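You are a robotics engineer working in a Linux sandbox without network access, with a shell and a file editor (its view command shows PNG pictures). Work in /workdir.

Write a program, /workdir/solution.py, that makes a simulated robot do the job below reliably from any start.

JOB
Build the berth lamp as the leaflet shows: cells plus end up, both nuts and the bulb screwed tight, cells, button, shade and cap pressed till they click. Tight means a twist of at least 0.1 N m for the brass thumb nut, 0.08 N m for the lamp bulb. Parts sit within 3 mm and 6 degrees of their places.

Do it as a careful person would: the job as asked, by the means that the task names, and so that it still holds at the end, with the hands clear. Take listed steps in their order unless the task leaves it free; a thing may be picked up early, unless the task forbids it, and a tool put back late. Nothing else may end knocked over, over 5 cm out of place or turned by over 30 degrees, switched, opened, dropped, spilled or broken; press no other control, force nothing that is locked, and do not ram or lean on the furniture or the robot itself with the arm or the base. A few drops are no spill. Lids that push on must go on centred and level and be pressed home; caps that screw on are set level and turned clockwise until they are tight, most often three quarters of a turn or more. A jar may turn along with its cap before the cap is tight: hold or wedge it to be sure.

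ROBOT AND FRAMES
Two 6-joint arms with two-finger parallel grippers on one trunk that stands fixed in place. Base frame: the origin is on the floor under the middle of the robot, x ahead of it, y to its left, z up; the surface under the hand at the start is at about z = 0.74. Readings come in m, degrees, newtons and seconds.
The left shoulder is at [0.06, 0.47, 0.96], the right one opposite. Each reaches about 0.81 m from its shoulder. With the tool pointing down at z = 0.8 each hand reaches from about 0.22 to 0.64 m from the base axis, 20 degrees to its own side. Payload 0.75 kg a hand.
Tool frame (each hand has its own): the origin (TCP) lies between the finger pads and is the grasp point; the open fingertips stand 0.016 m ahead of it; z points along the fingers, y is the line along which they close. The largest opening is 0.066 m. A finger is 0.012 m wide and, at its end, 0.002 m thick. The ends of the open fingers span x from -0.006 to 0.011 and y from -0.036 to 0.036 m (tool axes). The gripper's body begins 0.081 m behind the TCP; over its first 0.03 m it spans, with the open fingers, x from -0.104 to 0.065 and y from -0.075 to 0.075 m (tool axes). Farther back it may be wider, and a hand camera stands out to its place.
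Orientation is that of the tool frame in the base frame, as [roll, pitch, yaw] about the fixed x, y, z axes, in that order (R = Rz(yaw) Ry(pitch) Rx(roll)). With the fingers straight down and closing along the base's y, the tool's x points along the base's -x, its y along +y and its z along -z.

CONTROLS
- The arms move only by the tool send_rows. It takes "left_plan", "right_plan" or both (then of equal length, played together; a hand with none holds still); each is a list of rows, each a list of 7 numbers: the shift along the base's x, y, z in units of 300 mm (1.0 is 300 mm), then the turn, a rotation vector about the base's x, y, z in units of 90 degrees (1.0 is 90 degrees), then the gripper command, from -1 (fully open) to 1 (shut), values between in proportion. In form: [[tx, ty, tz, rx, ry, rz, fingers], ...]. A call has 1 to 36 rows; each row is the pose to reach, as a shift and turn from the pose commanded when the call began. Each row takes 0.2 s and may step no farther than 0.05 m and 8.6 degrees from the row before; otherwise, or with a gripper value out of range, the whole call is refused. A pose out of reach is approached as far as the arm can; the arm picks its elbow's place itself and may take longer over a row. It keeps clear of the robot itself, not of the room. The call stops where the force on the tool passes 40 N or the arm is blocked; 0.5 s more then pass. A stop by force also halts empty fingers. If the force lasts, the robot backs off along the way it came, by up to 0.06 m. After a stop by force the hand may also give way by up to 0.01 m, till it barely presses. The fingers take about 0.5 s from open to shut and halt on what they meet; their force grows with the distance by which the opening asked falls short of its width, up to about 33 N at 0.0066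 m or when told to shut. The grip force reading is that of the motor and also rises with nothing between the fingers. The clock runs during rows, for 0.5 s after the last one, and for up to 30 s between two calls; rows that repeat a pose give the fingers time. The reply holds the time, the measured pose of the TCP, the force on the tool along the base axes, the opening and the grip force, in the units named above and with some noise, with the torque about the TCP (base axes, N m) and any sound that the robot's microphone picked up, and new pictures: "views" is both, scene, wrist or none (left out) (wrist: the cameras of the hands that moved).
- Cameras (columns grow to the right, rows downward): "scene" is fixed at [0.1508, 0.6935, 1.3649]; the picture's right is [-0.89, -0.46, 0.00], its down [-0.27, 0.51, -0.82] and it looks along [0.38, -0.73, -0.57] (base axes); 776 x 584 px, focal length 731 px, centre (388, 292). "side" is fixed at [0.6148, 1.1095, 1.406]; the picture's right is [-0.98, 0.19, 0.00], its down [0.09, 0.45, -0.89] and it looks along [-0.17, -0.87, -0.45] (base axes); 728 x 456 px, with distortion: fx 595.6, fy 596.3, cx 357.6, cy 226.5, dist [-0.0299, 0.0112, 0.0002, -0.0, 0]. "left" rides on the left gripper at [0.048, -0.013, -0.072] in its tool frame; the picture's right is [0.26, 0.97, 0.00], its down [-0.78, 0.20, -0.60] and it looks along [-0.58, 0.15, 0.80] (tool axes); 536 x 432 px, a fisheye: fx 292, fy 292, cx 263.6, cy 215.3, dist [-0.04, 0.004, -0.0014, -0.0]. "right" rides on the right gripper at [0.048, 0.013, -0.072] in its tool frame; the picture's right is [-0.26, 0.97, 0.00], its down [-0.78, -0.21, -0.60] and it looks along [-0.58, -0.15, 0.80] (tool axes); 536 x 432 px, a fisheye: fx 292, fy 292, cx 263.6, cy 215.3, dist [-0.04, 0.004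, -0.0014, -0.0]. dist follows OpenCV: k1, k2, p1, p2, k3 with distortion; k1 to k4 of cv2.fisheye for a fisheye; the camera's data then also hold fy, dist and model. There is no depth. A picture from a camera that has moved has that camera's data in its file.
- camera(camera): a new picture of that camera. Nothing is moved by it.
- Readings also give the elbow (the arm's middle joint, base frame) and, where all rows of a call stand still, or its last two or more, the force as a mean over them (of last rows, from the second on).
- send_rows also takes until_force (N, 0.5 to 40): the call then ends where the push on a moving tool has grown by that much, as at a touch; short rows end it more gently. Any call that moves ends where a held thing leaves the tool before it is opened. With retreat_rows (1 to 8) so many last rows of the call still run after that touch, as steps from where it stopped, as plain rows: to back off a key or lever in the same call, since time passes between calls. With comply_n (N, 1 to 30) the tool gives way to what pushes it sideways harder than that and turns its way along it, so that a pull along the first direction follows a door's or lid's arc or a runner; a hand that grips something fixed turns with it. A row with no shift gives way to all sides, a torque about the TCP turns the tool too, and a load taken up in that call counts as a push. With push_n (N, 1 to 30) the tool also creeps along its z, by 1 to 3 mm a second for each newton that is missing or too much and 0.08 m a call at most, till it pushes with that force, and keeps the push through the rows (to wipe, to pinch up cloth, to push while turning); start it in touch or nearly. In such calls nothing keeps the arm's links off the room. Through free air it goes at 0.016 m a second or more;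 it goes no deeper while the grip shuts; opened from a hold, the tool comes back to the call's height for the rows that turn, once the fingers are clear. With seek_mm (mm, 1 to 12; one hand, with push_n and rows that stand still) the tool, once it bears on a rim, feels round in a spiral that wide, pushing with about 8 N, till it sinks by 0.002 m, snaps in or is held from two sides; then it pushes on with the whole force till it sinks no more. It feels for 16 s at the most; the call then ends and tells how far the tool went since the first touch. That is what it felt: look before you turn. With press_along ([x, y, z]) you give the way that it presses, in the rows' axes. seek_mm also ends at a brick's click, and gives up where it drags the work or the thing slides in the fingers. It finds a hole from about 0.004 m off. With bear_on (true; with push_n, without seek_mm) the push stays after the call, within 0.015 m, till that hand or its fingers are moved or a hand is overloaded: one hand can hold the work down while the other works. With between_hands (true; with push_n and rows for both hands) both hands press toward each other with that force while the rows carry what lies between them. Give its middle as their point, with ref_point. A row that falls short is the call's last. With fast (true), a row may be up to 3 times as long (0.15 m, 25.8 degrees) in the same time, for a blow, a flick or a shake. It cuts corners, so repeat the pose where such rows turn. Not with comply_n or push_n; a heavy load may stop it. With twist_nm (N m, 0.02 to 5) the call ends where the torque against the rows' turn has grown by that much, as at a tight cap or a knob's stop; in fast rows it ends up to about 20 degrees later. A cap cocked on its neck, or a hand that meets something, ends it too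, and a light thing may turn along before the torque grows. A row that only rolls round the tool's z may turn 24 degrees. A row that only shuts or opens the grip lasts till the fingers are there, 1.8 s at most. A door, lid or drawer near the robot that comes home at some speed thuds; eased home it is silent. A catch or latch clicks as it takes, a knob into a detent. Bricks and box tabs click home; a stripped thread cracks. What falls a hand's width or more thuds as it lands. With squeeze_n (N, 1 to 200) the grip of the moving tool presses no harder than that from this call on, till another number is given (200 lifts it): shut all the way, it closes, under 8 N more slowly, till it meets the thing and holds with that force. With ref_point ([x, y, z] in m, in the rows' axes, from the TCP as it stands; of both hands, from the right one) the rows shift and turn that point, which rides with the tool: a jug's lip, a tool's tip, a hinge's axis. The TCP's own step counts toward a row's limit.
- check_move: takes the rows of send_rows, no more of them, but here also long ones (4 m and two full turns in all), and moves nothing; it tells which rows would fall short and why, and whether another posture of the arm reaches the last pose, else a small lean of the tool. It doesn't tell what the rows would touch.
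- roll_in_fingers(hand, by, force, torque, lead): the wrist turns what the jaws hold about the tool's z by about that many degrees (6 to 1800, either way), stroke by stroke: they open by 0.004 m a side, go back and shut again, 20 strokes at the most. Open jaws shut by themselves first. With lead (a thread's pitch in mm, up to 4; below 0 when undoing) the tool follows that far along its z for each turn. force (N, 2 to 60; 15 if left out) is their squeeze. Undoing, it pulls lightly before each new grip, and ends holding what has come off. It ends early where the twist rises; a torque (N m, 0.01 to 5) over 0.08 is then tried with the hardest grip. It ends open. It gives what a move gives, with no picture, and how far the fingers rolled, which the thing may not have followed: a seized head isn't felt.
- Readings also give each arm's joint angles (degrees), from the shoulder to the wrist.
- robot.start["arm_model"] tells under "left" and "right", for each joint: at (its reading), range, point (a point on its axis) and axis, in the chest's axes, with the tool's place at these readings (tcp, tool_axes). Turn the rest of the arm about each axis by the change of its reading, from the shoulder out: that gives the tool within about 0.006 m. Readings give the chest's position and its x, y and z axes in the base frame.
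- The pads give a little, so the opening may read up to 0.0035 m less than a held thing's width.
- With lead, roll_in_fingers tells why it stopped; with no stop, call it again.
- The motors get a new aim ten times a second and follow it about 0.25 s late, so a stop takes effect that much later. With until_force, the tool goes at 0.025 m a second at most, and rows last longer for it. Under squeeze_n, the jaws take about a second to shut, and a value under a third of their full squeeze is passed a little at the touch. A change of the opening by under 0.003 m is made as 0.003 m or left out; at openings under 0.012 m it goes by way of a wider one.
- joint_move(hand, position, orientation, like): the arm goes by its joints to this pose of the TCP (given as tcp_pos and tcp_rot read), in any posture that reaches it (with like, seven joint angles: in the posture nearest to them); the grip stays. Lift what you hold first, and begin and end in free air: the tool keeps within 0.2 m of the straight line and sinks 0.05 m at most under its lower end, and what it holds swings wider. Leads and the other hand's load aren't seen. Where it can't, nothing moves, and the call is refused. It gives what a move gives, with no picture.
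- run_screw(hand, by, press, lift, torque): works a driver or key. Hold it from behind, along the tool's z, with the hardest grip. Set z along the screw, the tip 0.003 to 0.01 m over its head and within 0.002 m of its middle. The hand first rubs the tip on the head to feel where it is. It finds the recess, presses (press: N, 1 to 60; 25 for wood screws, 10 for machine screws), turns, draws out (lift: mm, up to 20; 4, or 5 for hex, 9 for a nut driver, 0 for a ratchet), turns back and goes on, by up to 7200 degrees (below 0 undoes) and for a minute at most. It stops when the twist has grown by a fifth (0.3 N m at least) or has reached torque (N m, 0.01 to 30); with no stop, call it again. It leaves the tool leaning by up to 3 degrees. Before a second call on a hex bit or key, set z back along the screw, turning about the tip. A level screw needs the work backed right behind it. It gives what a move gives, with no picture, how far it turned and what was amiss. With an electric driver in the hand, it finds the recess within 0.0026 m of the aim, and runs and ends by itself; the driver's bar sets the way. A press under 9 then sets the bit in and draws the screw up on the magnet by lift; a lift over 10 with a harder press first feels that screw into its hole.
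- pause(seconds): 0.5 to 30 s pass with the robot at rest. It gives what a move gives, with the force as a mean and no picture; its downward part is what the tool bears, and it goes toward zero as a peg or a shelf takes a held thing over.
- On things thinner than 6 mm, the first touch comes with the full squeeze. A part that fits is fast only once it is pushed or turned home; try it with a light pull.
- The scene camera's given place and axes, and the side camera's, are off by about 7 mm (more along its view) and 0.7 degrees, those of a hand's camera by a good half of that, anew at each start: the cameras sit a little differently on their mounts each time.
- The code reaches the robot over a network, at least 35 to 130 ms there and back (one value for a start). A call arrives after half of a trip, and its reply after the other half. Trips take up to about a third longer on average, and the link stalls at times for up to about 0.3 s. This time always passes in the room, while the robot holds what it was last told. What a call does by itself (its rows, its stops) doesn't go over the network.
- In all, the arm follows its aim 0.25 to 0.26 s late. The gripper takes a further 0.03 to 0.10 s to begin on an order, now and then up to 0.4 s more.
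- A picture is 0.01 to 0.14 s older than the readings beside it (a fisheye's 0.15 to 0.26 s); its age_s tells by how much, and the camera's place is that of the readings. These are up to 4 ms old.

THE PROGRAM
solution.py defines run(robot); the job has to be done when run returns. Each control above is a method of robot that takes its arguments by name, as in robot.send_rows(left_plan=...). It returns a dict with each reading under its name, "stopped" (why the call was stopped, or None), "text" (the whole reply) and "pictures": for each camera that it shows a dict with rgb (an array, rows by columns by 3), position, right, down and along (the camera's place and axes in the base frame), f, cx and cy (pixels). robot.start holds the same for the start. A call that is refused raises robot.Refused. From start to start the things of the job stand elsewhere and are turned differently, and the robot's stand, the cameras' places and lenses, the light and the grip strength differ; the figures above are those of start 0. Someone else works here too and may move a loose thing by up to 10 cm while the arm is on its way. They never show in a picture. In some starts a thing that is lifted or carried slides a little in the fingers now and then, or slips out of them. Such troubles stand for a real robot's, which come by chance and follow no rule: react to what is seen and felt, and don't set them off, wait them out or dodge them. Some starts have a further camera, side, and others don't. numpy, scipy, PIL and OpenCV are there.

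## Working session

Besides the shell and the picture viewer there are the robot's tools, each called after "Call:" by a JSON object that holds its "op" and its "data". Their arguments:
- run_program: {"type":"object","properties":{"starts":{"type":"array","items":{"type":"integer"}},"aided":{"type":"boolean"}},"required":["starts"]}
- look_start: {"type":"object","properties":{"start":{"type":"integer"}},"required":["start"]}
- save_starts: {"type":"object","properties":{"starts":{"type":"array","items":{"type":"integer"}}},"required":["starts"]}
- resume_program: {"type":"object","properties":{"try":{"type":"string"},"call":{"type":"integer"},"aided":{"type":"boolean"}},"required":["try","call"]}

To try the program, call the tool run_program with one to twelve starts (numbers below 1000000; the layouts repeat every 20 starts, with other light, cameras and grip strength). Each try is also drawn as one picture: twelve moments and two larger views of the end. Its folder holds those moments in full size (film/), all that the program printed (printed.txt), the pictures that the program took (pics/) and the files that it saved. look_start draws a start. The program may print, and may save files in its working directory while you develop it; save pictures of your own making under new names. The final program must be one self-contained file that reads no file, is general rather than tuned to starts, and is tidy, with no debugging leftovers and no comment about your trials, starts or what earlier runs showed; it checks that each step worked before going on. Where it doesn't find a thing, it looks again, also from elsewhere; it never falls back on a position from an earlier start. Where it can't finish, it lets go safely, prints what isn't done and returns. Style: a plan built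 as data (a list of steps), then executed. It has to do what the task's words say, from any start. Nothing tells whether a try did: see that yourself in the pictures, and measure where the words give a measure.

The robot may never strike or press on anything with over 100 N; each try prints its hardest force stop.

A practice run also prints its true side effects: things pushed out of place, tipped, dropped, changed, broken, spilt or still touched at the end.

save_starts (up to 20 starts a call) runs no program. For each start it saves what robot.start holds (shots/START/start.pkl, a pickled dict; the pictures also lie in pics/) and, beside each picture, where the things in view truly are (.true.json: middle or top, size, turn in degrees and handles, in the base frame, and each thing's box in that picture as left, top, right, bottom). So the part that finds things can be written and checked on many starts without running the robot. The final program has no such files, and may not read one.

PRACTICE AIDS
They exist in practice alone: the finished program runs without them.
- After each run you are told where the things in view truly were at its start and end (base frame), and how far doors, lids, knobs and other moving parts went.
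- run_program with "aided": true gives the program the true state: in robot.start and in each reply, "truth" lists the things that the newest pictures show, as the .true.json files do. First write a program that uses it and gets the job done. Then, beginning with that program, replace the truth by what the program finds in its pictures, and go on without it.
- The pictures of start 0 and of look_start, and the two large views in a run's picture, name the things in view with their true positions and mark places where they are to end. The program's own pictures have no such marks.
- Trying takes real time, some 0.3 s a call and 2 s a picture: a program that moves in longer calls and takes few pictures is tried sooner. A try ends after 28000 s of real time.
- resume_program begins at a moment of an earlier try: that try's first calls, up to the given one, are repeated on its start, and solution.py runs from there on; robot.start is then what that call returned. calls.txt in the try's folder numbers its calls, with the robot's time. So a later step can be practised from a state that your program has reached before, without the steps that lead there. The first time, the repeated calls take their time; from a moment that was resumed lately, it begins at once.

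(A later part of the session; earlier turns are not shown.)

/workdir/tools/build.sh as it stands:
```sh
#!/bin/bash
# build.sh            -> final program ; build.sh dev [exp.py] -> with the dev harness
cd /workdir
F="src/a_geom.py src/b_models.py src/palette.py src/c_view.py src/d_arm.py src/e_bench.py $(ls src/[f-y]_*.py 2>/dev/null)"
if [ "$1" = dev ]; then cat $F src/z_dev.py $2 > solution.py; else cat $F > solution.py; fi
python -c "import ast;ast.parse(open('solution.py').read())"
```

Call:
{"op": "run_program", "data": {"starts": [124,125,126,127,128,129,130,131,132,133,134,135]}}

```text
start 124: the program ran to its end; ended at 2071 s after 1287 calls; force stops 0; side effects: none; picture: runs/036_start124/film.png
truly, at the start (base frame, m): contact plate middle [0.593, 0.19, 0.76], turned -78.0 degrees; green cell middle [0.462, 0.257, 0.759], turned 63.0 degrees; green cell middle [0.5, 0.18, 0.759], turned 5.0 degrees; green cell middle [0.511, 0.125, 0.759], turned 61.0 degrees; brass thumb nut middle [0.525, 0.346, 0.752], turned 84.0 degrees; brass thumb nut middle [0.589, 0.377, 0.749], turned -96.0 degrees; lamp bulb middle [0.404, -0.206, 0.752], turned 72.0 degrees; dimmer button middle [0.433, -0.288, 0.748], turned 130.0 degrees; lamp shade middle [0.599, -0.161, 0.815], turned 165.0 degrees; shade cap middle [0.396, -0.091, 0.75], turned -9.0 degrees; lamp foot middle [0.533, 0.03, 0.789], turned -90.0 degrees; lamp parts board middle [0.553, 0.03, 0.753], turned -90.0 degrees
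truly, at the end (base frame, m): contact plate middle [0.328, 0.02, 0.808], turned -97.0 degrees; green cell middle [0.301, 0.023, 0.774], turned -8.0 degrees; green cell middle [0.353, 0.017, 0.773], turned -100.0 degrees; green cell middle [0.327, 0.02, 0.773], turned 107.0 degrees; brass thumb nut middle [0.332, 0.06, 0.814], turned -119.0 degrees; brass thumb nut middle [0.322, -0.019, 0.814], turned 101.0 degrees; lamp bulb middle [0.328, 0.02, 0.831], turned 84.0 degrees; dimmer button middle [0.25, 0.029, 0.766], turned -161.0 degrees; lamp shade middle [0.327, 0.02, 0.821], turned -55.0 degrees; shade cap middle [0.327, 0.02, 0.885], turned 60.0 degrees
[73 149s] foot [336.76  12.11 740.01] []
[140 267s] far cell 8.0
[193 356s] middle cell 8.0
[227] While fitting the near cell: the cell slipped out of the fingers.
[294 537s] near cell 8.0
[323 580s] contact plate 58.8
[526 895s]    twist 0.20
[529 899s] left nut 61.6
[762 1274s]    twist 0.22
[765 1279s] right nut 61.6
[911 1522s]    twist 0.32
[914 1526s] bulb 4.8
[948 1582s] button 17.5
[1126] While fitting the shade: the shade did not go in.
[1251 2005s] shade 18.0
[1286 2065s] cap 116.0
The lamp is built.

start 125: the program ran to its end; ended at 1754 s after 1068 calls; force stops 0; side effects: none; picture: runs/036_start125/film.png
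truly, at the start (base frame, m): contact plate middle [0.593, 0.19, 0.76], turned -78.0 degrees; green cell middle [0.503, 0.271, 0.759], turned -66.0 degrees; green cell middle [0.473, 0.19, 0.78], turned -90.0 degrees; green cell middle [0.382, 0.078, 0.747], turned -105.0 degrees; brass thumb nut middle [0.456, 0.345, 0.752], turned 110.0 degrees; brass thumb nut middle [0.66, 0.328, 0.761], turned -45.0 degrees; lamp bulb middle [0.618, -0.347, 0.753], turned -55.0 degrees; dimmer button middle [0.391, -0.08, 0.748], turned -28.0 degrees; lamp shade middle [0.58, -0.149, 0.815], turned -104.0 degrees; shade cap middle [0.457, -0.24, 0.762], turned -34.0 degrees; lamp foot middle [0.533, 0.03, 0.789], turned -90.0 degrees; lamp parts board middle [0.553, 0.03, 0.753], turned -90.0 degrees
truly, at the end (base frame, m): contact plate middle [0.339, 0.01, 0.808], turned -90.0 degrees; green cell middle [0.312, 0.01, 0.773], turned 97.0 degrees; green cell middle [0.338, 0.01, 0.774], turned -65.0 degrees; green cell middle [0.364, 0.011, 0.773], turned -137.0 degrees; brass thumb nut middle [0.338, 0.05, 0.814], turned -110.0 degrees; brass thumb nut middle [0.338, -0.03, 0.814], turned -48.0 degrees; lamp bulb middle [0.339, 0.01, 0.831], turned -9.0 degrees; dimmer button middle [0.261, 0.01, 0.766], turned 144.0 degrees; lamp shade middle [0.338, 0.01, 0.821], turned -148.0 degrees; shade cap middle [0.338, 0.01, 0.885], turned -54.0 degrees; red t-shirt middle [0.676, 0.488, 0.784], its own corners (two of the hem, then the upper outer ends) [[0.77, 0.496, 0.743], [0.665, 0.469, 0.742], [0.756, 0.617, 0.752], [0.745, 0.428, 0.741]], the middle of its top edge [0.565, 0.52, 0.745], 12% lying open
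[82 173s] foot [334.64  24.56 740.01] []
[129 242s] far cell 8.0
[160 285s] middle cell 8.0
[235 405s] near cell 8.0
[270 453s] contact plate 58.8
[454 734s]    twist 0.21
[457 738s] left nut 61.6
[692 1108s]    twist 0.23
[695 1112s] right nut 61.6
[885 1422s]    twist 0.24
[888 1426s] bulb 4.8
[975 1591s] button 17.5
[1025 1677s] shade 18.0
[1067 1748s] cap 116.0
The lamp is built.

start 126: the program ran to its end; ended at 1758 s after 1005 calls; force stops 0; side effects: none; picture: runs/036_start126/film.png
truly, at the start (base frame, m): contact plate middle [0.593, 0.09, 0.76], turned -78.0 degrees; green cell middle [0.494, 0.273, 0.747], turned -16.0 degrees; green cell middle [0.392, 0.08, 0.747], turned 101.0 degrees; green cell middle [0.405, -0.032, 0.747], turned 45.0 degrees; brass thumb nut middle [0.449, 0.219, 0.761], turned 23.0 degrees; brass thumb nut middle [0.629, 0.194, 0.761], turned -43.0 degrees; lamp bulb middle [0.512, -0.287, 0.764], turned -27.0 degrees; dimmer button middle [0.54, -0.333, 0.76], turned -33.0 degrees; lamp shade middle [0.598, -0.22, 0.815], turned -90.0 degrees; shade cap middle [0.525, -0.386, 0.758], turned 0.0 degrees; lamp foot middle [0.533, -0.07, 0.789], turned -90.0 degrees; lamp parts board middle [0.553, -0.07, 0.753], turned -90.0 degrees
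truly, at the end (base frame, m): contact plate middle [0.323, 0.018, 0.808], turned -93.0 degrees; green cell middle [0.297, 0.02, 0.773], turned 143.0 degrees; green cell middle [0.349, 0.017, 0.773], turned -145.0 degrees; green cell middle [0.323, 0.018, 0.773], turned -111.0 degrees; brass thumb nut middle [0.325, 0.058, 0.814], turned -21.0 degrees; brass thumb nut middle [0.321, -0.021, 0.814], turned -158.0 degrees; lamp bulb middle [0.323, 0.018, 0.831], turned -56.0 degrees; dimmer button middle [0.246, 0.022, 0.766], turned 130.0 degrees; lamp shade middle [0.323, 0.018, 0.821], turned -117.0 degrees; shade cap middle [0.323, 0.018, 0.885], turned 90.0 degrees; red tape gun middle [0.457, 0.669, 0.769], turned 10.0 degrees
[100 241s] foot [338.83   4.98 740.  ] []
[136 301s] far cell 8.0
[183 381s] middle cell 8.0
[241 493s] near cell 8.0
[273 542s] contact plate 58.8
[497 897s]    twist 0.25
[500 901s] left nut 61.6
[728 1273s]    twist 0.22
[731 1278s] right nut 61.6
[867 1518s]    twist 0.29
[870 1522s] bulb 4.8
[908 1586s] button 17.5
[974 1700s] shade 18.0
[1004 1751s] cap 116.0
The lamp is built.

start 127: the program ran to its end; ended at 1539 s after 952 calls; force stops 0; side effects: none; picture: runs/036_start127/film.png
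truly, at the start (base frame, m): contact plate middle [0.593, 0.19, 0.76], turned -78.0 degrees; green cell middle [0.499, 0.356, 0.747], turned -34.0 degrees; green cell middle [0.473, 0.19, 0.78], turned -90.0 degrees; green cell middle [0.473, 0.154, 0.78], turned -90.0 degrees; brass thumb nut middle [0.44, 0.298, 0.761], turned 23.0 degrees; brass thumb nut middle [0.621, 0.311, 0.761], turned -55.0 degrees; lamp bulb middle [0.451, -0.117, 0.764], turned -72.0 degrees; dimmer button middle [0.413, -0.227, 0.748], turned 52.0 degrees; lamp shade middle [0.617, -0.142, 0.815], turned 18.0 degrees; shade cap middle [0.491, -0.311, 0.75], turned 147.0 degrees; lamp foot middle [0.533, 0.03, 0.789], turned -90.0 degrees
truly, at the end (base frame, m): contact plate middle [0.316, 0.011, 0.808], turned -82.0 degrees; green cell middle [0.289, 0.008, 0.773], turned -85.0 degrees; green cell middle [0.315, 0.012, 0.773], turned -147.0 degrees; green cell middle [0.341, 0.015, 0.773], turned -52.0 degrees; brass thumb nut middle [0.309, 0.051, 0.814], turned -161.0 degrees; brass thumb nut middle [0.32, -0.028, 0.814], turned -13.0 degrees; lamp bulb middle [0.316, 0.011, 0.831], turned -94.0 degrees; dimmer button middle [0.239, 0.001, 0.766], turned -135.0 degrees; lamp shade middle [0.315, 0.012, 0.821], turned -34.0 degrees; shade cap middle [0.315, 0.012, 0.885], turned -89.0 degrees
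[61 122s] foot [330.64  14.88 740.  ] []
[95 173s] far cell 8.0
[130 229s] middle cell 8.0
[200 346s] near cell 8.0
[232 390s] contact plate 58.8
[443 715s]    twist 0.20
[446 719s] left nut 61.6
[698 1102s]    twist 0.23
[701 1106s] right nut 61.6
[829 1318s]    twist 0.29
[832 1322s] bulb 4.8
[874 1396s] button 17.5
[915 1474s] shade 18.0
[951 1532s] cap 116.0
The lamp is built.

start 128: the program ran to its end; ended at 1860 s after 1085 calls; force stops 0; side effects: none; picture: runs/036_start128/film.png
truly, at the start (base frame, m): contact plate middle [0.593, 0.14, 0.76], turned -78.0 degrees; green cell middle [0.492, 0.303, 0.747], turned -96.0 degrees; green cell middle [0.405, 0.114, 0.753], turned 143.0 degrees; green cell middle [0.383, 0.008, 0.747], turned -137.0 degrees; brass thumb nut middle [0.411, 0.282, 0.752], turned 156.0 degrees; brass thumb nut middle [0.563, 0.244, 0.761], turned -97.0 degrees; lamp bulb middle [0.4, -0.14, 0.752], turned -161.0 degrees; dimmer button middle [0.504, -0.354, 0.748], turned 77.0 degrees; lamp shade middle [0.604, -0.192, 0.815], turned 8.0 degrees; shade cap middle [0.433, -0.194, 0.762], turned 87.0 degrees; lamp foot middle [0.533, -0.02, 0.789], turned -90.0 degrees; lamp parts board middle [0.553, -0.02, 0.753], turned -90.0 degrees
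truly, at the end (base frame, m): contact plate middle [0.325, 0.02, 0.808], turned -91.0 degrees; green cell middle [0.298, 0.021, 0.773], turned -123.0 degrees; green cell middle [0.324, 0.021, 0.773], turned 122.0 degrees; green cell middle [0.35, 0.02, 0.773], turned -70.0 degrees; brass thumb nut middle [0.325, 0.061, 0.814], turned -118.0 degrees; brass thumb nut middle [0.324, -0.019, 0.814], turned 159.0 degrees; lamp bulb middle [0.325, 0.02, 0.831], turned -73.0 degrees; dimmer button middle [0.247, 0.022, 0.766], turned -77.0 degrees; lamp shade middle [0.324, 0.021, 0.821], turned -22.0 degrees; shade cap middle [0.324, 0.021, 0.885], turned 147.0 degrees; red tape gun middle [0.457, 0.719, 0.769], turned 10.0 degrees
[82 197s] foot [330.96  21.49 740.01] []
[129 273s] far cell 8.0
[191 390s] middle cell 8.0
[264 510s] near cell 8.0
[298 555s] contact plate 58.8
[532 937s]    twist 0.18
[535 941s] left nut 61.6
[570] While fitting the right nut: the thumb nut slipped out of the fingers.
[808 1387s]    twist 0.22
[811 1392s] right nut 61.6
[950 1622s]    twist 0.24
[953 1626s] bulb 4.8
[1016 1733s] button 17.5
[1052 1803s] shade 18.0
[1084 1854s] cap 116.0
The lamp is built.

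start 129: the program ran to its end; ended at 1771 s after 1090 calls; force stops 0; side effects: none; picture: runs/036_start129/film.png
truly, at the start (base frame, m): contact plate middle [0.593, 0.19, 0.76], turned -78.0 degrees; green cell middle [0.494, 0.28, 0.759], turned -89.0 degrees; green cell middle [0.473, 0.19, 0.78], turned -90.0 degrees; green cell middle [0.448, 0.126, 0.759], turned 79.0 degrees; brass thumb nut middle [0.504, 0.237, 0.761], turned -88.0 degrees; brass thumb nut middle [0.623, 0.317, 0.761], turned -103.0 degrees; lamp bulb middle [0.466, -0.313, 0.752], turned 100.0 degrees; dimmer button middle [0.379, -0.136, 0.748], turned 141.0 degrees; lamp shade middle [0.598, -0.12, 0.815], turned -90.0 degrees; shade cap middle [0.387, -0.221, 0.75], turned 175.0 degrees; lamp foot middle [0.533, 0.03, 0.789], turned -90.0 degrees; lamp parts board middle [0.553, 0.03, 0.753], turned -90.0 degrees
truly, at the end (base frame, m): contact plate middle [0.324, 0.021, 0.808], turned -92.0 degrees; green cell middle [0.298, 0.023, 0.773], turned 79.0 degrees; green cell middle [0.324, 0.022, 0.773], turned -66.0 degrees; green cell middle [0.35, 0.021, 0.773], turned -4.0 degrees; brass thumb nut middle [0.325, 0.062, 0.814], turned 158.0 degrees; brass thumb nut middle [0.323, -0.018, 0.814], turned -88.0 degrees; lamp bulb middle [0.324, 0.021, 0.831], turned -41.0 degrees; dimmer button middle [0.247, 0.024, 0.766], turned -50.0 degrees; lamp shade middle [0.324, 0.022, 0.821], turned -126.0 degrees; shade cap middle [0.324, 0.022, 0.885], turned 139.0 degrees
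[92 196s] foot [331.13  13.03 740.01] []
[152 290s] far cell 8.0
[191 346s] middle cell 8.0
[266 466s] near cell 8.0
[297 508s] contact plate 58.8
[520 854s]    twist 0.22
[523 858s] left nut 61.6
[578] While fitting the right nut: the thumb nut slipped out of the fingers.
[793 1278s]    twist 0.19
[796 1283s] right nut 61.6
[938 1510s]    twist 0.25
[941 1514s] bulb 4.8
[988 1590s] button 17.5
[1030 1669s] shade 18.0
[1089 1764s] cap 116.0
The lamp is built.

start 130: the program ran to its end; ended at 1871 s after 1094 calls; force stops 0; side effects: none; picture: runs/036_start130/film.png
truly, at the start (base frame, m): contact plate middle [0.593, 0.09, 0.76], turned -78.0 degrees; green cell middle [0.519, 0.184, 0.759], turned -38.0 degrees; green cell middle [0.473, 0.09, 0.78], turned -90.0 degrees; green cell middle [0.451, 0.052, 0.759], turned 7.0 degrees; brass thumb nut middle [0.481, 0.167, 0.761], turned -107.0 degrees; brass thumb nut middle [0.677, 0.177, 0.761], turned -62.0 degrees; lamp bulb middle [0.488, -0.257, 0.765], turned -109.0 degrees; dimmer button middle [0.399, -0.304, 0.748], turned -26.0 degrees; lamp shade middle [0.609, -0.25, 0.815], turned -113.0 degrees; shade cap middle [0.4, -0.166, 0.75], turned 118.0 degrees; lamp foot middle [0.533, -0.07, 0.789], turned -90.0 degrees; lamp parts board middle [0.553, -0.07, 0.753], turned -90.0 degrees
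truly, at the end (base frame, m): contact plate middle [0.326, 0.017, 0.808], turned -88.0 degrees; green cell middle [0.299, 0.017, 0.774], turned 79.0 degrees; green cell middle [0.351, 0.018, 0.773], turned -93.0 degrees; green cell middle [0.325, 0.017, 0.774], turned 21.0 degrees; brass thumb nut middle [0.324, 0.057, 0.814], turned -109.0 degrees; brass thumb nut middle [0.326, -0.023, 0.814], turned -34.0 degrees; lamp bulb middle [0.326, 0.017, 0.831], turned -45.0 degrees; dimmer button middle [0.248, 0.015, 0.766], turned 112.0 degrees; lamp shade middle [0.325, 0.017, 0.821], turned -100.0 degrees; shade cap middle [0.325, 0.017, 0.885], turned 35.0 degrees
[86 197s] foot [332.95  21.91 740.  ] []
[120 256s] far cell 8.0
[179 358s] middle cell 8.0
[237 462s] near cell 8.0
[271 510s] contact plate 58.8
[532 918s]    twist 0.21
[535 922s] left nut 61.6
[782 1342s]    twist 0.22
[785 1347s] right nut 61.6
[948 1614s]    twist 0.24
[951 1618s] bulb 4.8
[1012 1720s] button 17.5
[1060 1807s] shade 18.0
[1093 1865s] cap 116.0
The lamp is built.

start 131: the program ran to its end; ended at 1846 s after 1076 calls; force stops 0; side effects: none; picture: runs/036_start131/film.png
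truly, at the start (base frame, m): contact plate middle [0.593, 0.19, 0.76], turned -78.0 degrees; green cell middle [0.47, 0.323, 0.759], turned -83.0 degrees; green cell middle [0.473, 0.19, 0.78], turned -90.0 degrees; green cell middle [0.367, 0.135, 0.747], turned 138.0 degrees; brass thumb nut middle [0.41, 0.285, 0.749], turned -85.0 degrees; brass thumb nut middle [0.695, 0.302, 0.752], turned 8.0 degrees; lamp bulb middle [0.547, -0.234, 0.765], turned -111.0 degrees; dimmer button middle [0.406, -0.255, 0.75], turned 108.0 degrees; lamp shade middle [0.566, -0.119, 0.815], turned 89.0 degrees; shade cap middle [0.443, -0.311, 0.75], turned 17.0 degrees; lamp foot middle [0.533, 0.03, 0.789], turned -90.0 degrees; lamp parts board middle [0.553, 0.03, 0.753], turned -90.0 degrees
truly, at the end (base frame, m): contact plate middle [0.339, 0.021, 0.808], turned -93.0 degrees; green cell middle [0.312, 0.022, 0.773], turned 98.0 degrees; green cell middle [0.364, 0.02, 0.773], turned -94.0 degrees; green cell middle [0.338, 0.021, 0.773], turned -83.0 degrees; brass thumb nut middle [0.336, -0.019, 0.814], turned 171.0 degrees; brass thumb nut middle [0.34, 0.061, 0.814], turned -31.0 degrees; lamp bulb middle [0.339, 0.021, 0.831], turned 56.0 degrees; dimmer button middle [0.261, 0.025, 0.766], turned -49.0 degrees; lamp shade middle [0.338, 0.021, 0.821], turned 52.0 degrees; shade cap middle [0.338, 0.021, 0.885], turned -51.0 degrees
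[62 134s] foot [332.75  27.38 740.01] []
[112 210s] far cell 8.0
[184 339s] middle cell 8.0
[261 467s] near cell 8.0
[291 509s] contact plate 58.8
[550 940s]    twist 0.26
[553 945s] left nut 61.6
[800 1345s]    twist 0.24
[803 1350s] right nut 61.6
[930 1572s]    twist 0.24
[933 1576s] bulb 4.8
[990 1690s] button 17.5
[1038 1776s] shade 18.0
[1075 1840s] cap 116.0
The lamp is built.

start 132: the program ran to its end; ended at 1909 s after 1104 calls; force stops 0; side effects: none; picture: runs/036_start132/film.png
truly, at the start (base frame, m): contact plate middle [0.593, 0.19, 0.76], turned -78.0 degrees; green cell middle [0.444, 0.283, 0.759], turned -32.0 degrees; green cell middle [0.473, 0.19, 0.78], turned -90.0 degrees; green cell middle [0.482, 0.114, 0.759], turned 15.0 degrees; brass thumb nut middle [0.457, 0.362, 0.749], turned -170.0 degrees; brass thumb nut middle [0.614, 0.32, 0.761], turned 175.0 degrees; lamp bulb middle [0.571, -0.238, 0.764], turned -52.0 degrees; dimmer button middle [0.512, -0.122, 0.76], turned 162.0 degrees; lamp shade middle [0.598, -0.12, 0.815], turned -90.0 degrees; shade cap middle [0.399, -0.088, 0.75], turned -88.0 degrees; lamp foot middle [0.533, 0.03, 0.789], turned -90.0 degrees; lamp parts board middle [0.553, 0.03, 0.753], turned -90.0 degrees
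truly, at the end (base frame, m): contact plate middle [0.345, 0.019, 0.808], turned -91.0 degrees; green cell middle [0.319, 0.02, 0.773], turned 95.0 degrees; green cell middle [0.371, 0.019, 0.773], turned 69.0 degrees; green cell middle [0.345, 0.02, 0.773], turned 78.0 degrees; brass thumb nut middle [0.346, 0.06, 0.814], turned 165.0 degrees; brass thumb nut middle [0.344, -0.02, 0.814], turned 142.0 degrees; lamp bulb middle [0.345, 0.019, 0.831], turned 119.0 degrees; dimmer button middle [0.268, 0.022, 0.766], turned 168.0 degrees; lamp shade middle [0.345, 0.02, 0.821], turned -123.0 degrees; shade cap middle [0.345, 0.02, 0.885], turned 162.0 degrees; blue shorts middle [0.674, -0.501, 0.773], its own corners (two of the hem, then the upper outer ends) [[0.72, -0.511, 0.741], [0.711, -0.381, 0.741], [0.606, -0.383, 0.746], [0.581, -0.531, 0.742]], the middle of its top edge [0.654, -0.425, 0.741], 18% lying open
[77 158s] foot [336.28  25.93 740.01] []
[116 224s] far cell 8.0
[182 332s] middle cell 8.0
[257 454s] near cell 8.0
[292 504s] contact plate 58.8
[515 864s]    twist 0.26
[518 868s] left nut 61.6
[532] While fitting the right nut: the thumb nut slipped out of the fingers.
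[779 1296s]    twist 0.26
[782 1301s] right nut 61.6
[941 1577s]    twist 0.26
[944 1582s] bulb 4.8
[1011 1719s] button 17.5
[1055 1803s] shade 18.0
[1066] While fitting the cap: the fingers missed the shade cap.
[1102 1898s] cap 116.0
The lamp is built.

start 133: the program ran to its end; ended at 1756 s after 1058 calls; force stops 0; side effects: none; picture: runs/036_start133/film.png
truly, at the start (base frame, m): contact plate middle [0.593, 0.19, 0.76], turned -78.0 degrees; green cell middle [0.492, 0.358, 0.747], turned 0.0 degrees; green cell middle [0.436, 0.141, 0.759], turned 145.0 degrees; green cell middle [0.409, 0.104, 0.753], turned -117.0 degrees; brass thumb nut middle [0.394, 0.334, 0.749], turned -43.0 degrees; brass thumb nut middle [0.641, 0.295, 0.761], turned -120.0 degrees; lamp bulb middle [0.387, -0.118, 0.753], turned -47.0 degrees; dimmer button middle [0.455, -0.221, 0.76], turned -75.0 degrees; lamp shade middle [0.626, -0.19, 0.815], turned 174.0 degrees; shade cap middle [0.473, -0.311, 0.75], turned -116.0 degrees; lamp foot middle [0.533, 0.03, 0.789], turned -90.0 degrees; lamp parts board middle [0.553, 0.03, 0.753], turned -90.0 degrees
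truly, at the end (base frame, m): contact plate middle [0.325, 0.021, 0.808], turned -93.0 degrees; green cell middle [0.299, 0.022, 0.773], turned -77.0 degrees; green cell middle [0.325, 0.021, 0.773], turned 102.0 degrees; green cell middle [0.351, 0.02, 0.773], turned -154.0 degrees; brass thumb nut middle [0.327, 0.061, 0.814], turned 174.0 degrees; brass thumb nut middle [0.323, -0.019, 0.814], turned -73.0 degrees; lamp bulb middle [0.325, 0.021, 0.831], turned -118.0 degrees; dimmer button middle [0.248, 0.025, 0.766], turned 59.0 degrees; lamp shade middle [0.325, 0.021, 0.821], turned -95.0 degrees; shade cap middle [0.325, 0.021, 0.885], turned 39.0 degrees
[74 158s] foot [336.54  16.97 740.01] []
[115 220s] far cell 8.0
[171 317s] middle cell 8.0
[239 431s] near cell 8.0
[275 483s] contact plate 58.8
[310] While fitting the left nut: the thumb nut slipped out of the fingers.
[546 917s]    twist 0.21
[549 921s] left nut 61.6
[773 1272s]    twist 0.25
[776 1276s] right nut 61.6
[924 1521s]    twist 0.27
[927 1525s] bulb 4.8
[976 1602s] button 17.5
[1024 1686s] shade 18.0
[1057 1750s] cap 116.0
The lamp is built.

start 134: the program ran to its end; ended at 1700 s after 996 calls; force stops 0; side effects: none; picture: runs/036_start134/film.png
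truly, at the start (base frame, m): contact plate middle [0.593, 0.19, 0.76], turned -78.0 degrees; green cell middle [0.48, 0.269, 0.759], turned -66.0 degrees; green cell middle [0.473, 0.19, 0.78], turned -90.0 degrees; green cell middle [0.389, 0.104, 0.747], turned 78.0 degrees; brass thumb nut middle [0.356, 0.285, 0.749], turned -170.0 degrees; brass thumb nut middle [0.619, 0.303, 0.761], turned -94.0 degrees; lamp bulb middle [0.371, -0.033, 0.752], turned 81.0 degrees; dimmer button middle [0.521, -0.3, 0.748], turned 38.0 degrees; lamp shade middle [0.559, -0.166, 0.815], turned 76.0 degrees; shade cap middle [0.398, -0.2, 0.75], turned 4.0 degrees; lamp foot middle [0.533, 0.03, 0.789], turned -90.0 degrees; lamp parts board middle [0.553, 0.03, 0.753], turned -90.0 degrees
truly, at the end (base frame, m): contact plate middle [0.334, 0.019, 0.808], turned -93.0 degrees; green cell middle [0.307, 0.021, 0.773], turned 117.0 degrees; green cell middle [0.333, 0.02, 0.773], turned -79.0 degrees; green cell middle [0.359, 0.018, 0.774], turned -168.0 degrees; brass thumb nut middle [0.335, 0.06, 0.814], turned -67.0 degrees; brass thumb nut middle [0.33, -0.02, 0.814], turned 27.0 degrees; lamp bulb middle [0.334, 0.019, 0.831], turned -74.0 degrees; dimmer button middle [0.256, 0.024, 0.766], turned 91.0 degrees; lamp shade middle [0.333, 0.02, 0.821], turned 59.0 degrees; shade cap middle [0.333, 0.02, 0.885], turned -79.0 degrees
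[97 218s] foot [338.94   4.94 740.02] []
[134 274s] far cell 8.0
[172 332s] middle cell 8.0
[245 463s] near cell 8.0
[280 514s] contact plate 58.8
[505 880s]    twist 0.22
[508 885s] left nut 61.6
[754 1283s]    twist 0.20
[757 1288s] right nut 61.6
[869 1472s]    twist 0.24
[872 1477s] bulb 4.8
[908 1544s] button 17.5
[961 1634s] shade 18.0
[995 1693s] cap 116.0
The lamp is built.

start 135: the program ran to its end; ended at 2016 s after 1048 calls; force stops 0; side effects: none; picture: runs/036_start135/film.png
truly, at the start (base frame, m): contact plate middle [0.643, 0.14, 0.76], turned -78.0 degrees; green cell middle [0.52, 0.268, 0.759], turned -2.0 degrees; green cell middle [0.523, 0.14, 0.78], turned -90.0 degrees; green cell middle [0.438, -0.011, 0.747], turned 16.0 degrees; brass thumb nut middle [0.539, 0.212, 0.761], turned -33.0 degrees; brass thumb nut middle [0.61, 0.228, 0.761], turned -83.0 degrees; lamp bulb middle [0.625, -0.301, 0.765], turned -72.0 degrees; dimmer button middle [0.529, -0.366, 0.748], turned 23.0 degrees; lamp shade middle [0.66, -0.185, 0.815], turned 178.0 degrees; shade cap middle [0.444, -0.101, 0.75], turned -93.0 degrees; lamp foot middle [0.583, -0.02, 0.789], turned -90.0 degrees; lamp parts board middle [0.603, -0.02, 0.753], turned -90.0 degrees
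truly, at the end (base frame, m): contact plate middle [0.319, 0.01, 0.808], turned -94.0 degrees; green cell middle [0.292, 0.011, 0.773], turned 78.0 degrees; green cell middle [0.344, 0.008, 0.773], turned 130.0 degrees; green cell middle [0.318, 0.01, 0.774], turned 20.0 degrees; brass thumb nut middle [0.321, 0.05, 0.814], turned 138.0 degrees; brass thumb nut middle [0.316, -0.03, 0.814], turned 118.0 degrees; lamp bulb middle [0.319, 0.01, 0.831], turned 92.0 degrees; dimmer button middle [0.241, 0.014, 0.766], turned -137.0 degrees; lamp shade middle [0.318, 0.01, 0.821], turned 16.0 degrees; shade cap middle [0.257, -0.051, 0.75], turned -57.0 degrees
[99 197s] foot [332.25  20.11 740.  ] []
[133 260s] far cell 8.0
[192 363s] middle cell 8.0
[249 465s] near cell 8.0
[283 514s] contact plate 58.8
[500 848s]    twist 0.24
[503 852s] left nut 61.6
[748 1234s]    twist 0.24
[751 1239s] right nut 61.6
[873 1444s]    twist 0.30
[876 1448s] bulb 4.8
[923 1523s] button 17.5
[996 1651s] shade 18.0
[1009] While fitting the cap: there is no room to take the shade cap.
[1013] While fitting the cap: there is no room to take the shade cap.
[1017] While fitting the cap: there is no room to take the shade cap.
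[1021] While fitting the cap: there is no room to take the shade cap.
[1025] While fitting the cap: there is no room to take the shade cap.
[1029] While fitting the cap: there is no room to take the shade cap.
[1033] While fitting the cap: there is no room to take the shade cap.
[1037] While fitting the cap: there is no room to take the shade cap.
[1041] While fitting the cap: there is no room to take the shade cap.
[1045] While fitting the cap: there is no room to take the shade cap.
Not done: fitting the cap.
```

```bash
cd /workdir && tools/build.sh && grep -c "dev harness" solution.py; cp -r src out/src_bak_036; grep -n "cap" runs/036_start135/detail.txt | cut -c1-200 | head -40; echo; grep -n "foot \[" runs/036_start135/detail.txt | sed -n '1,40p' | cut -c1-170 | tail -28
```

```text
0
2:[15 21s] survey [536.19 168.33 752.  ] missing ['shade cap', 'lamp shade', 'lamp bulb', 'cell', 'button']
4:[18 37s] survey [ 536.19 -191.67  752.  ] missing ['shade cap', 'cell']
6:[21 50s] survey [446.19  38.33 752.  ] missing ['shade cap']
842:[999 1663s] survey [536.19 168.33 751.92] missing ['shade cap']
844:[1003 1674s] survey [ 536.19 -191.67  751.92] missing ['shade cap']
848:[1009 1695s] inspect shade cap True [269.97 -46.19 750.37] tilt 0 moved [ 0.43 -0.08 -0.1 ]
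849:[1009 1695s] plan shade cap [269.97 -46.19 750.37] tilt 0 right cost 385.9 lean 20
850:[1009 1695s] stage shade cap
851:[1009 1695s] plan shade cap [269.97 -46.19 750.37] tilt 0 right cost 78.7 lean 45
852:[1009 1695s] FAILED there is no room to take the shade cap
854:[1013 1725s] inspect shade cap True [270.37 -46.04 750.28] tilt 0 moved [ 0.4   0.14 -0.1 ]
855:[1013 1725s] plan shade cap [270.37 -46.04 750.28] tilt 0 right cost 358.7 lean 20
856:[1013 1725s] stage shade cap
857:[1013 1725s] plan shade cap [270.37 -46.04 750.28] tilt 0 right cost 67.6 lean 45
858:[1013 1725s] FAILED there is no room to take the shade cap
860:[1017 1758s] inspect shade cap True [270.44 -45.86 750.22] tilt 0 moved [ 0.08  0.18 -0.05]
861:[1017 1758s] plan shade cap [270.44 -45.86 750.22] tilt 0 right cost 355.2 lean 20
862:[1017 1758s] stage shade cap
863:[1017 1758s] plan shade cap [270.44 -45.86 750.22] tilt 0 right cost 69.9 lean 45
864:[1017 1758s] FAILED there is no room to take the shade cap
866:[1021 1792s] inspect shade cap True [270.26 -45.84 750.41] tilt 0 moved [-0.18  0.02  0.18]
867:[1021 1792s] plan shade cap [270.26 -45.84 750.41] tilt 0 right cost 366.5 lean 20
868:[1021 1792s] stage shade cap
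869:[1021 1792s] plan shade cap [270.26 -45.84 750.41] tilt 0 right cost 70.4 lean 45
870:[1021 1792s] FAILED there is no room to take the shade cap
872:[1025 1827s] inspect shade cap True [270.07 -45.86 750.41] tilt 0 moved [-0.19 -0.02  0.  ]
873:[1025 1827s] plan shade cap [270.07 -45.86 750.41] tilt 0 right cost 370.9 lean 20
874:[1025 1827s] stage shade cap
875:[1025 1827s] plan shade cap [270.07 -45.86 750.41] tilt 0 right cost 72.4 lean 45
876:[1025 1827s] FAILED there is no room to take the shade cap
878:[1029 1859s] inspect shade cap True [269.99 -45.26 750.42] tilt 0 moved [-0.08  0.6   0.01]
879:[1029 1859s] plan shade cap [269.99 -45.26 750.42] tilt 0 right cost 377.8 lean 20
880:[1029 1859s] stage shade cap
881:[1029 1859s] plan shade cap [269.99 -45.26 750.42] tilt 0 right cost 75.4 lean 45
882:[1029 1859s] FAILED there is no room to take the shade cap
884:[1033 1893s] inspect shade cap True [270.26 -45.61 750.28] tilt 0 moved [ 0.28 -0.35 -0.14]
885:[1033 1893s] plan shade cap [270.26 -45.61 750.28] tilt 0 right cost 356.1 lean 20
886:[1033 1893s] stage shade cap
887:[1033 1893s] plan shade cap [270.26 -45.61 750.28] tilt 0 right cost 71.6 lean 45
888:[1033 1893s] FAILED there is no room to take the shade cap

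37:[72 159s]    look right share 0.82 board 296/371 lamp 530/637 corr [-0.23 -0.2  -0.34 -0.18  0.04  0.06] foot [546.59 -10.79 752.01] -0.2
38:[75 163s]    look right share 0.83 board 146/194 lamp 437/507 corr [ 0.12 -0.04 -0.24  0.04 -0.04 -0.05] foot [546.67 -10.85 752.04] -0.1
39:[77 165s]    look right share 0.86 board 147/165 lamp 555/649 corr [ 0.47 -0.14  0.3  -0.02 -0.05 -0.01] foot [546.55 -10.79 752.07] 0.0
43:[99 197s]    look right share 0.91 board 67/81 lamp 461/497 corr [ 0.16 -0.    0.25 -0.02 -0.08  0.  ] foot [332.25  20.11 740.  ] -0.4
44:[99 197s] foot [332.25  20.11 740.  ] []
46:[102 210s]    look left share 0.83 board 487/587 lamp 0/0 corr [ 0.28  1.08  0.38  0.15 -0.04  0.1 ] foot [332.25  20.11 740.  ] -0.4
49:[105 218s]    look left share 0.66 board 127/195 lamp 11/13 corr [0.12 0.44 1.03 0.04 0.01 0.01] foot [332.27  20.13 740.  ] -0.4
54:[112 227s]    look left share 0.71 board 100/145 lamp 10/11 corr [-0.    0.07  0.05 -0.    0.01  0.  ] foot [332.27  20.15 740.  ] -0.4
58:[115 236s]    look left share 0.91 board 199/242 lamp 411/430 corr [-0.24  0.12 -1.49  0.09 -0.12 -0.04] foot [332.25  19.92 740.03] -0.8
62:[117 238s]    look left share 0.88 board 181/225 lamp 402/440 corr [ 0.12 -0.23 -0.09 -0.03 -0.04  0.01] foot [332.09  20.08 740.08] -0.7
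67:[120 241s]    look left share 0.88 board 182/223 lamp 402/442 corr [-0.12 -0.04 -0.06 -0.02 -0.   -0.02] foot [332.21  20.05 740.1 ] -0.7
74:[126 250s]    look left share 0.87 board 157/204 lamp 439/483 corr [ 0.04  0.01 -0.06  0.   -0.01  0.01] foot [332.07  19.84 740.13] -0.7
83:[137 274s]    look right share 0.78 board 152/202 lamp 74/86 corr [-0.16  0.03 -0.16  0.04  0.   -0.  ] foot [332.19  19.87 740.13] -0.8
87:[140 280s]    look right share 0.71 board 22/33 lamp 13/16 corr [-0.03 -0.16  0.06 -0.04 -0.    0.04] foot [332.29  19.97 740.13] -0.8
92:[148 291s]    look right share 0.66 board 24/41 lamp 38/53 corr [-0.23  0.01  0.04  0.01  0.02 -0.01] foot [332.38  19.96 740.13] -0.7
95:[150 298s]    look right share 0.79 board 0/0 lamp 277/349 corr [-0.17  0.02  0.6   0.09  0.04  0.06] foot [332.47  19.96 740.1 ] -0.7
99:[159 311s]    look right share 0.84 board 98/119 lamp 435/519 corr [-0.25  0.03  0.15 -0.01 -0.    0.02] foot [332.63  19.88 740.09] -0.7
102:[162 318s]    look right share 0.84 board 66/78 lamp 113/136 corr [ 0.06  0.04 -0.05  0.02  0.03 -0.05] foot [332.51  19.88 740.08] -0.7
107:[170 329s]    look right share 0.83 board 38/48 lamp 126/150 corr [ 0.03 -0.04 -0.05 -0.01  0.    0.01] foot [332.44  20.01 740.08] -0.7
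110:[172 336s]    look right share 0.84 board 62/80 lamp 312/364 corr [ 0.15  0.   -0.3  -0.01 -0.02 -0.01] foot [332.34  19.97 740.12] -0.5
113:[174 338s]    look right share 0.83 board 55/68 lamp 299/357 corr [-0.09 -0.04 -0.08 -0.02  0.01 -0.02] foot [332.42  20.05 740.14] -0.4
118:[176 340s]    look right share 0.83 board 48/66 lamp 315/369 corr [ 0.14  0.07  0.14 -0.01 -0.01 -0.02] foot [332.28  19.97 740.1 ] -0.3
125:[186 354s]    look right share 0.87 board 44/56 lamp 326/367 corr [ 0.01 -0.    0.16  0.01 -0.01 -0.  ] foot [332.34  19.95 740.05] -0.0
133:[196 376s]    look left share 0.77 board 224/291 lamp 0/0 corr [ 0.02 -0.31  0.22 -0.04 -0.06 -0.02] foot [332.34  19.95 740.05] -0.0
137:[199 385s]    look left share 0.62 board 254/412 lamp 0/0 corr [-0.44  0.35 -0.35 -0.09 -0.03 -0.26] foot [332.34  19.95 740.05] -0.0
142:[206 395s]    look left share 0.54 board 165/303 lamp 0/0 corr [ 0.05  0.17  0.01  0.01 -0.04 -0.01] foot [332.34  19.95 740.05] -0.0
146:[208 401s]    look left share 0.82 board 0/0 lamp 202/245 corr [-0.02  0.04  0.08 -0.02  0.01 -0.  ] foot [332.36  19.81 740.05] -0.2
151:[217 418s]    look left share 0.86 board 290/338 lamp 11/14 corr [-0.32  0.15 -0.11 -0.01 -0.08  0.04] foot [332.39  19.79 740.05] -0.2
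```

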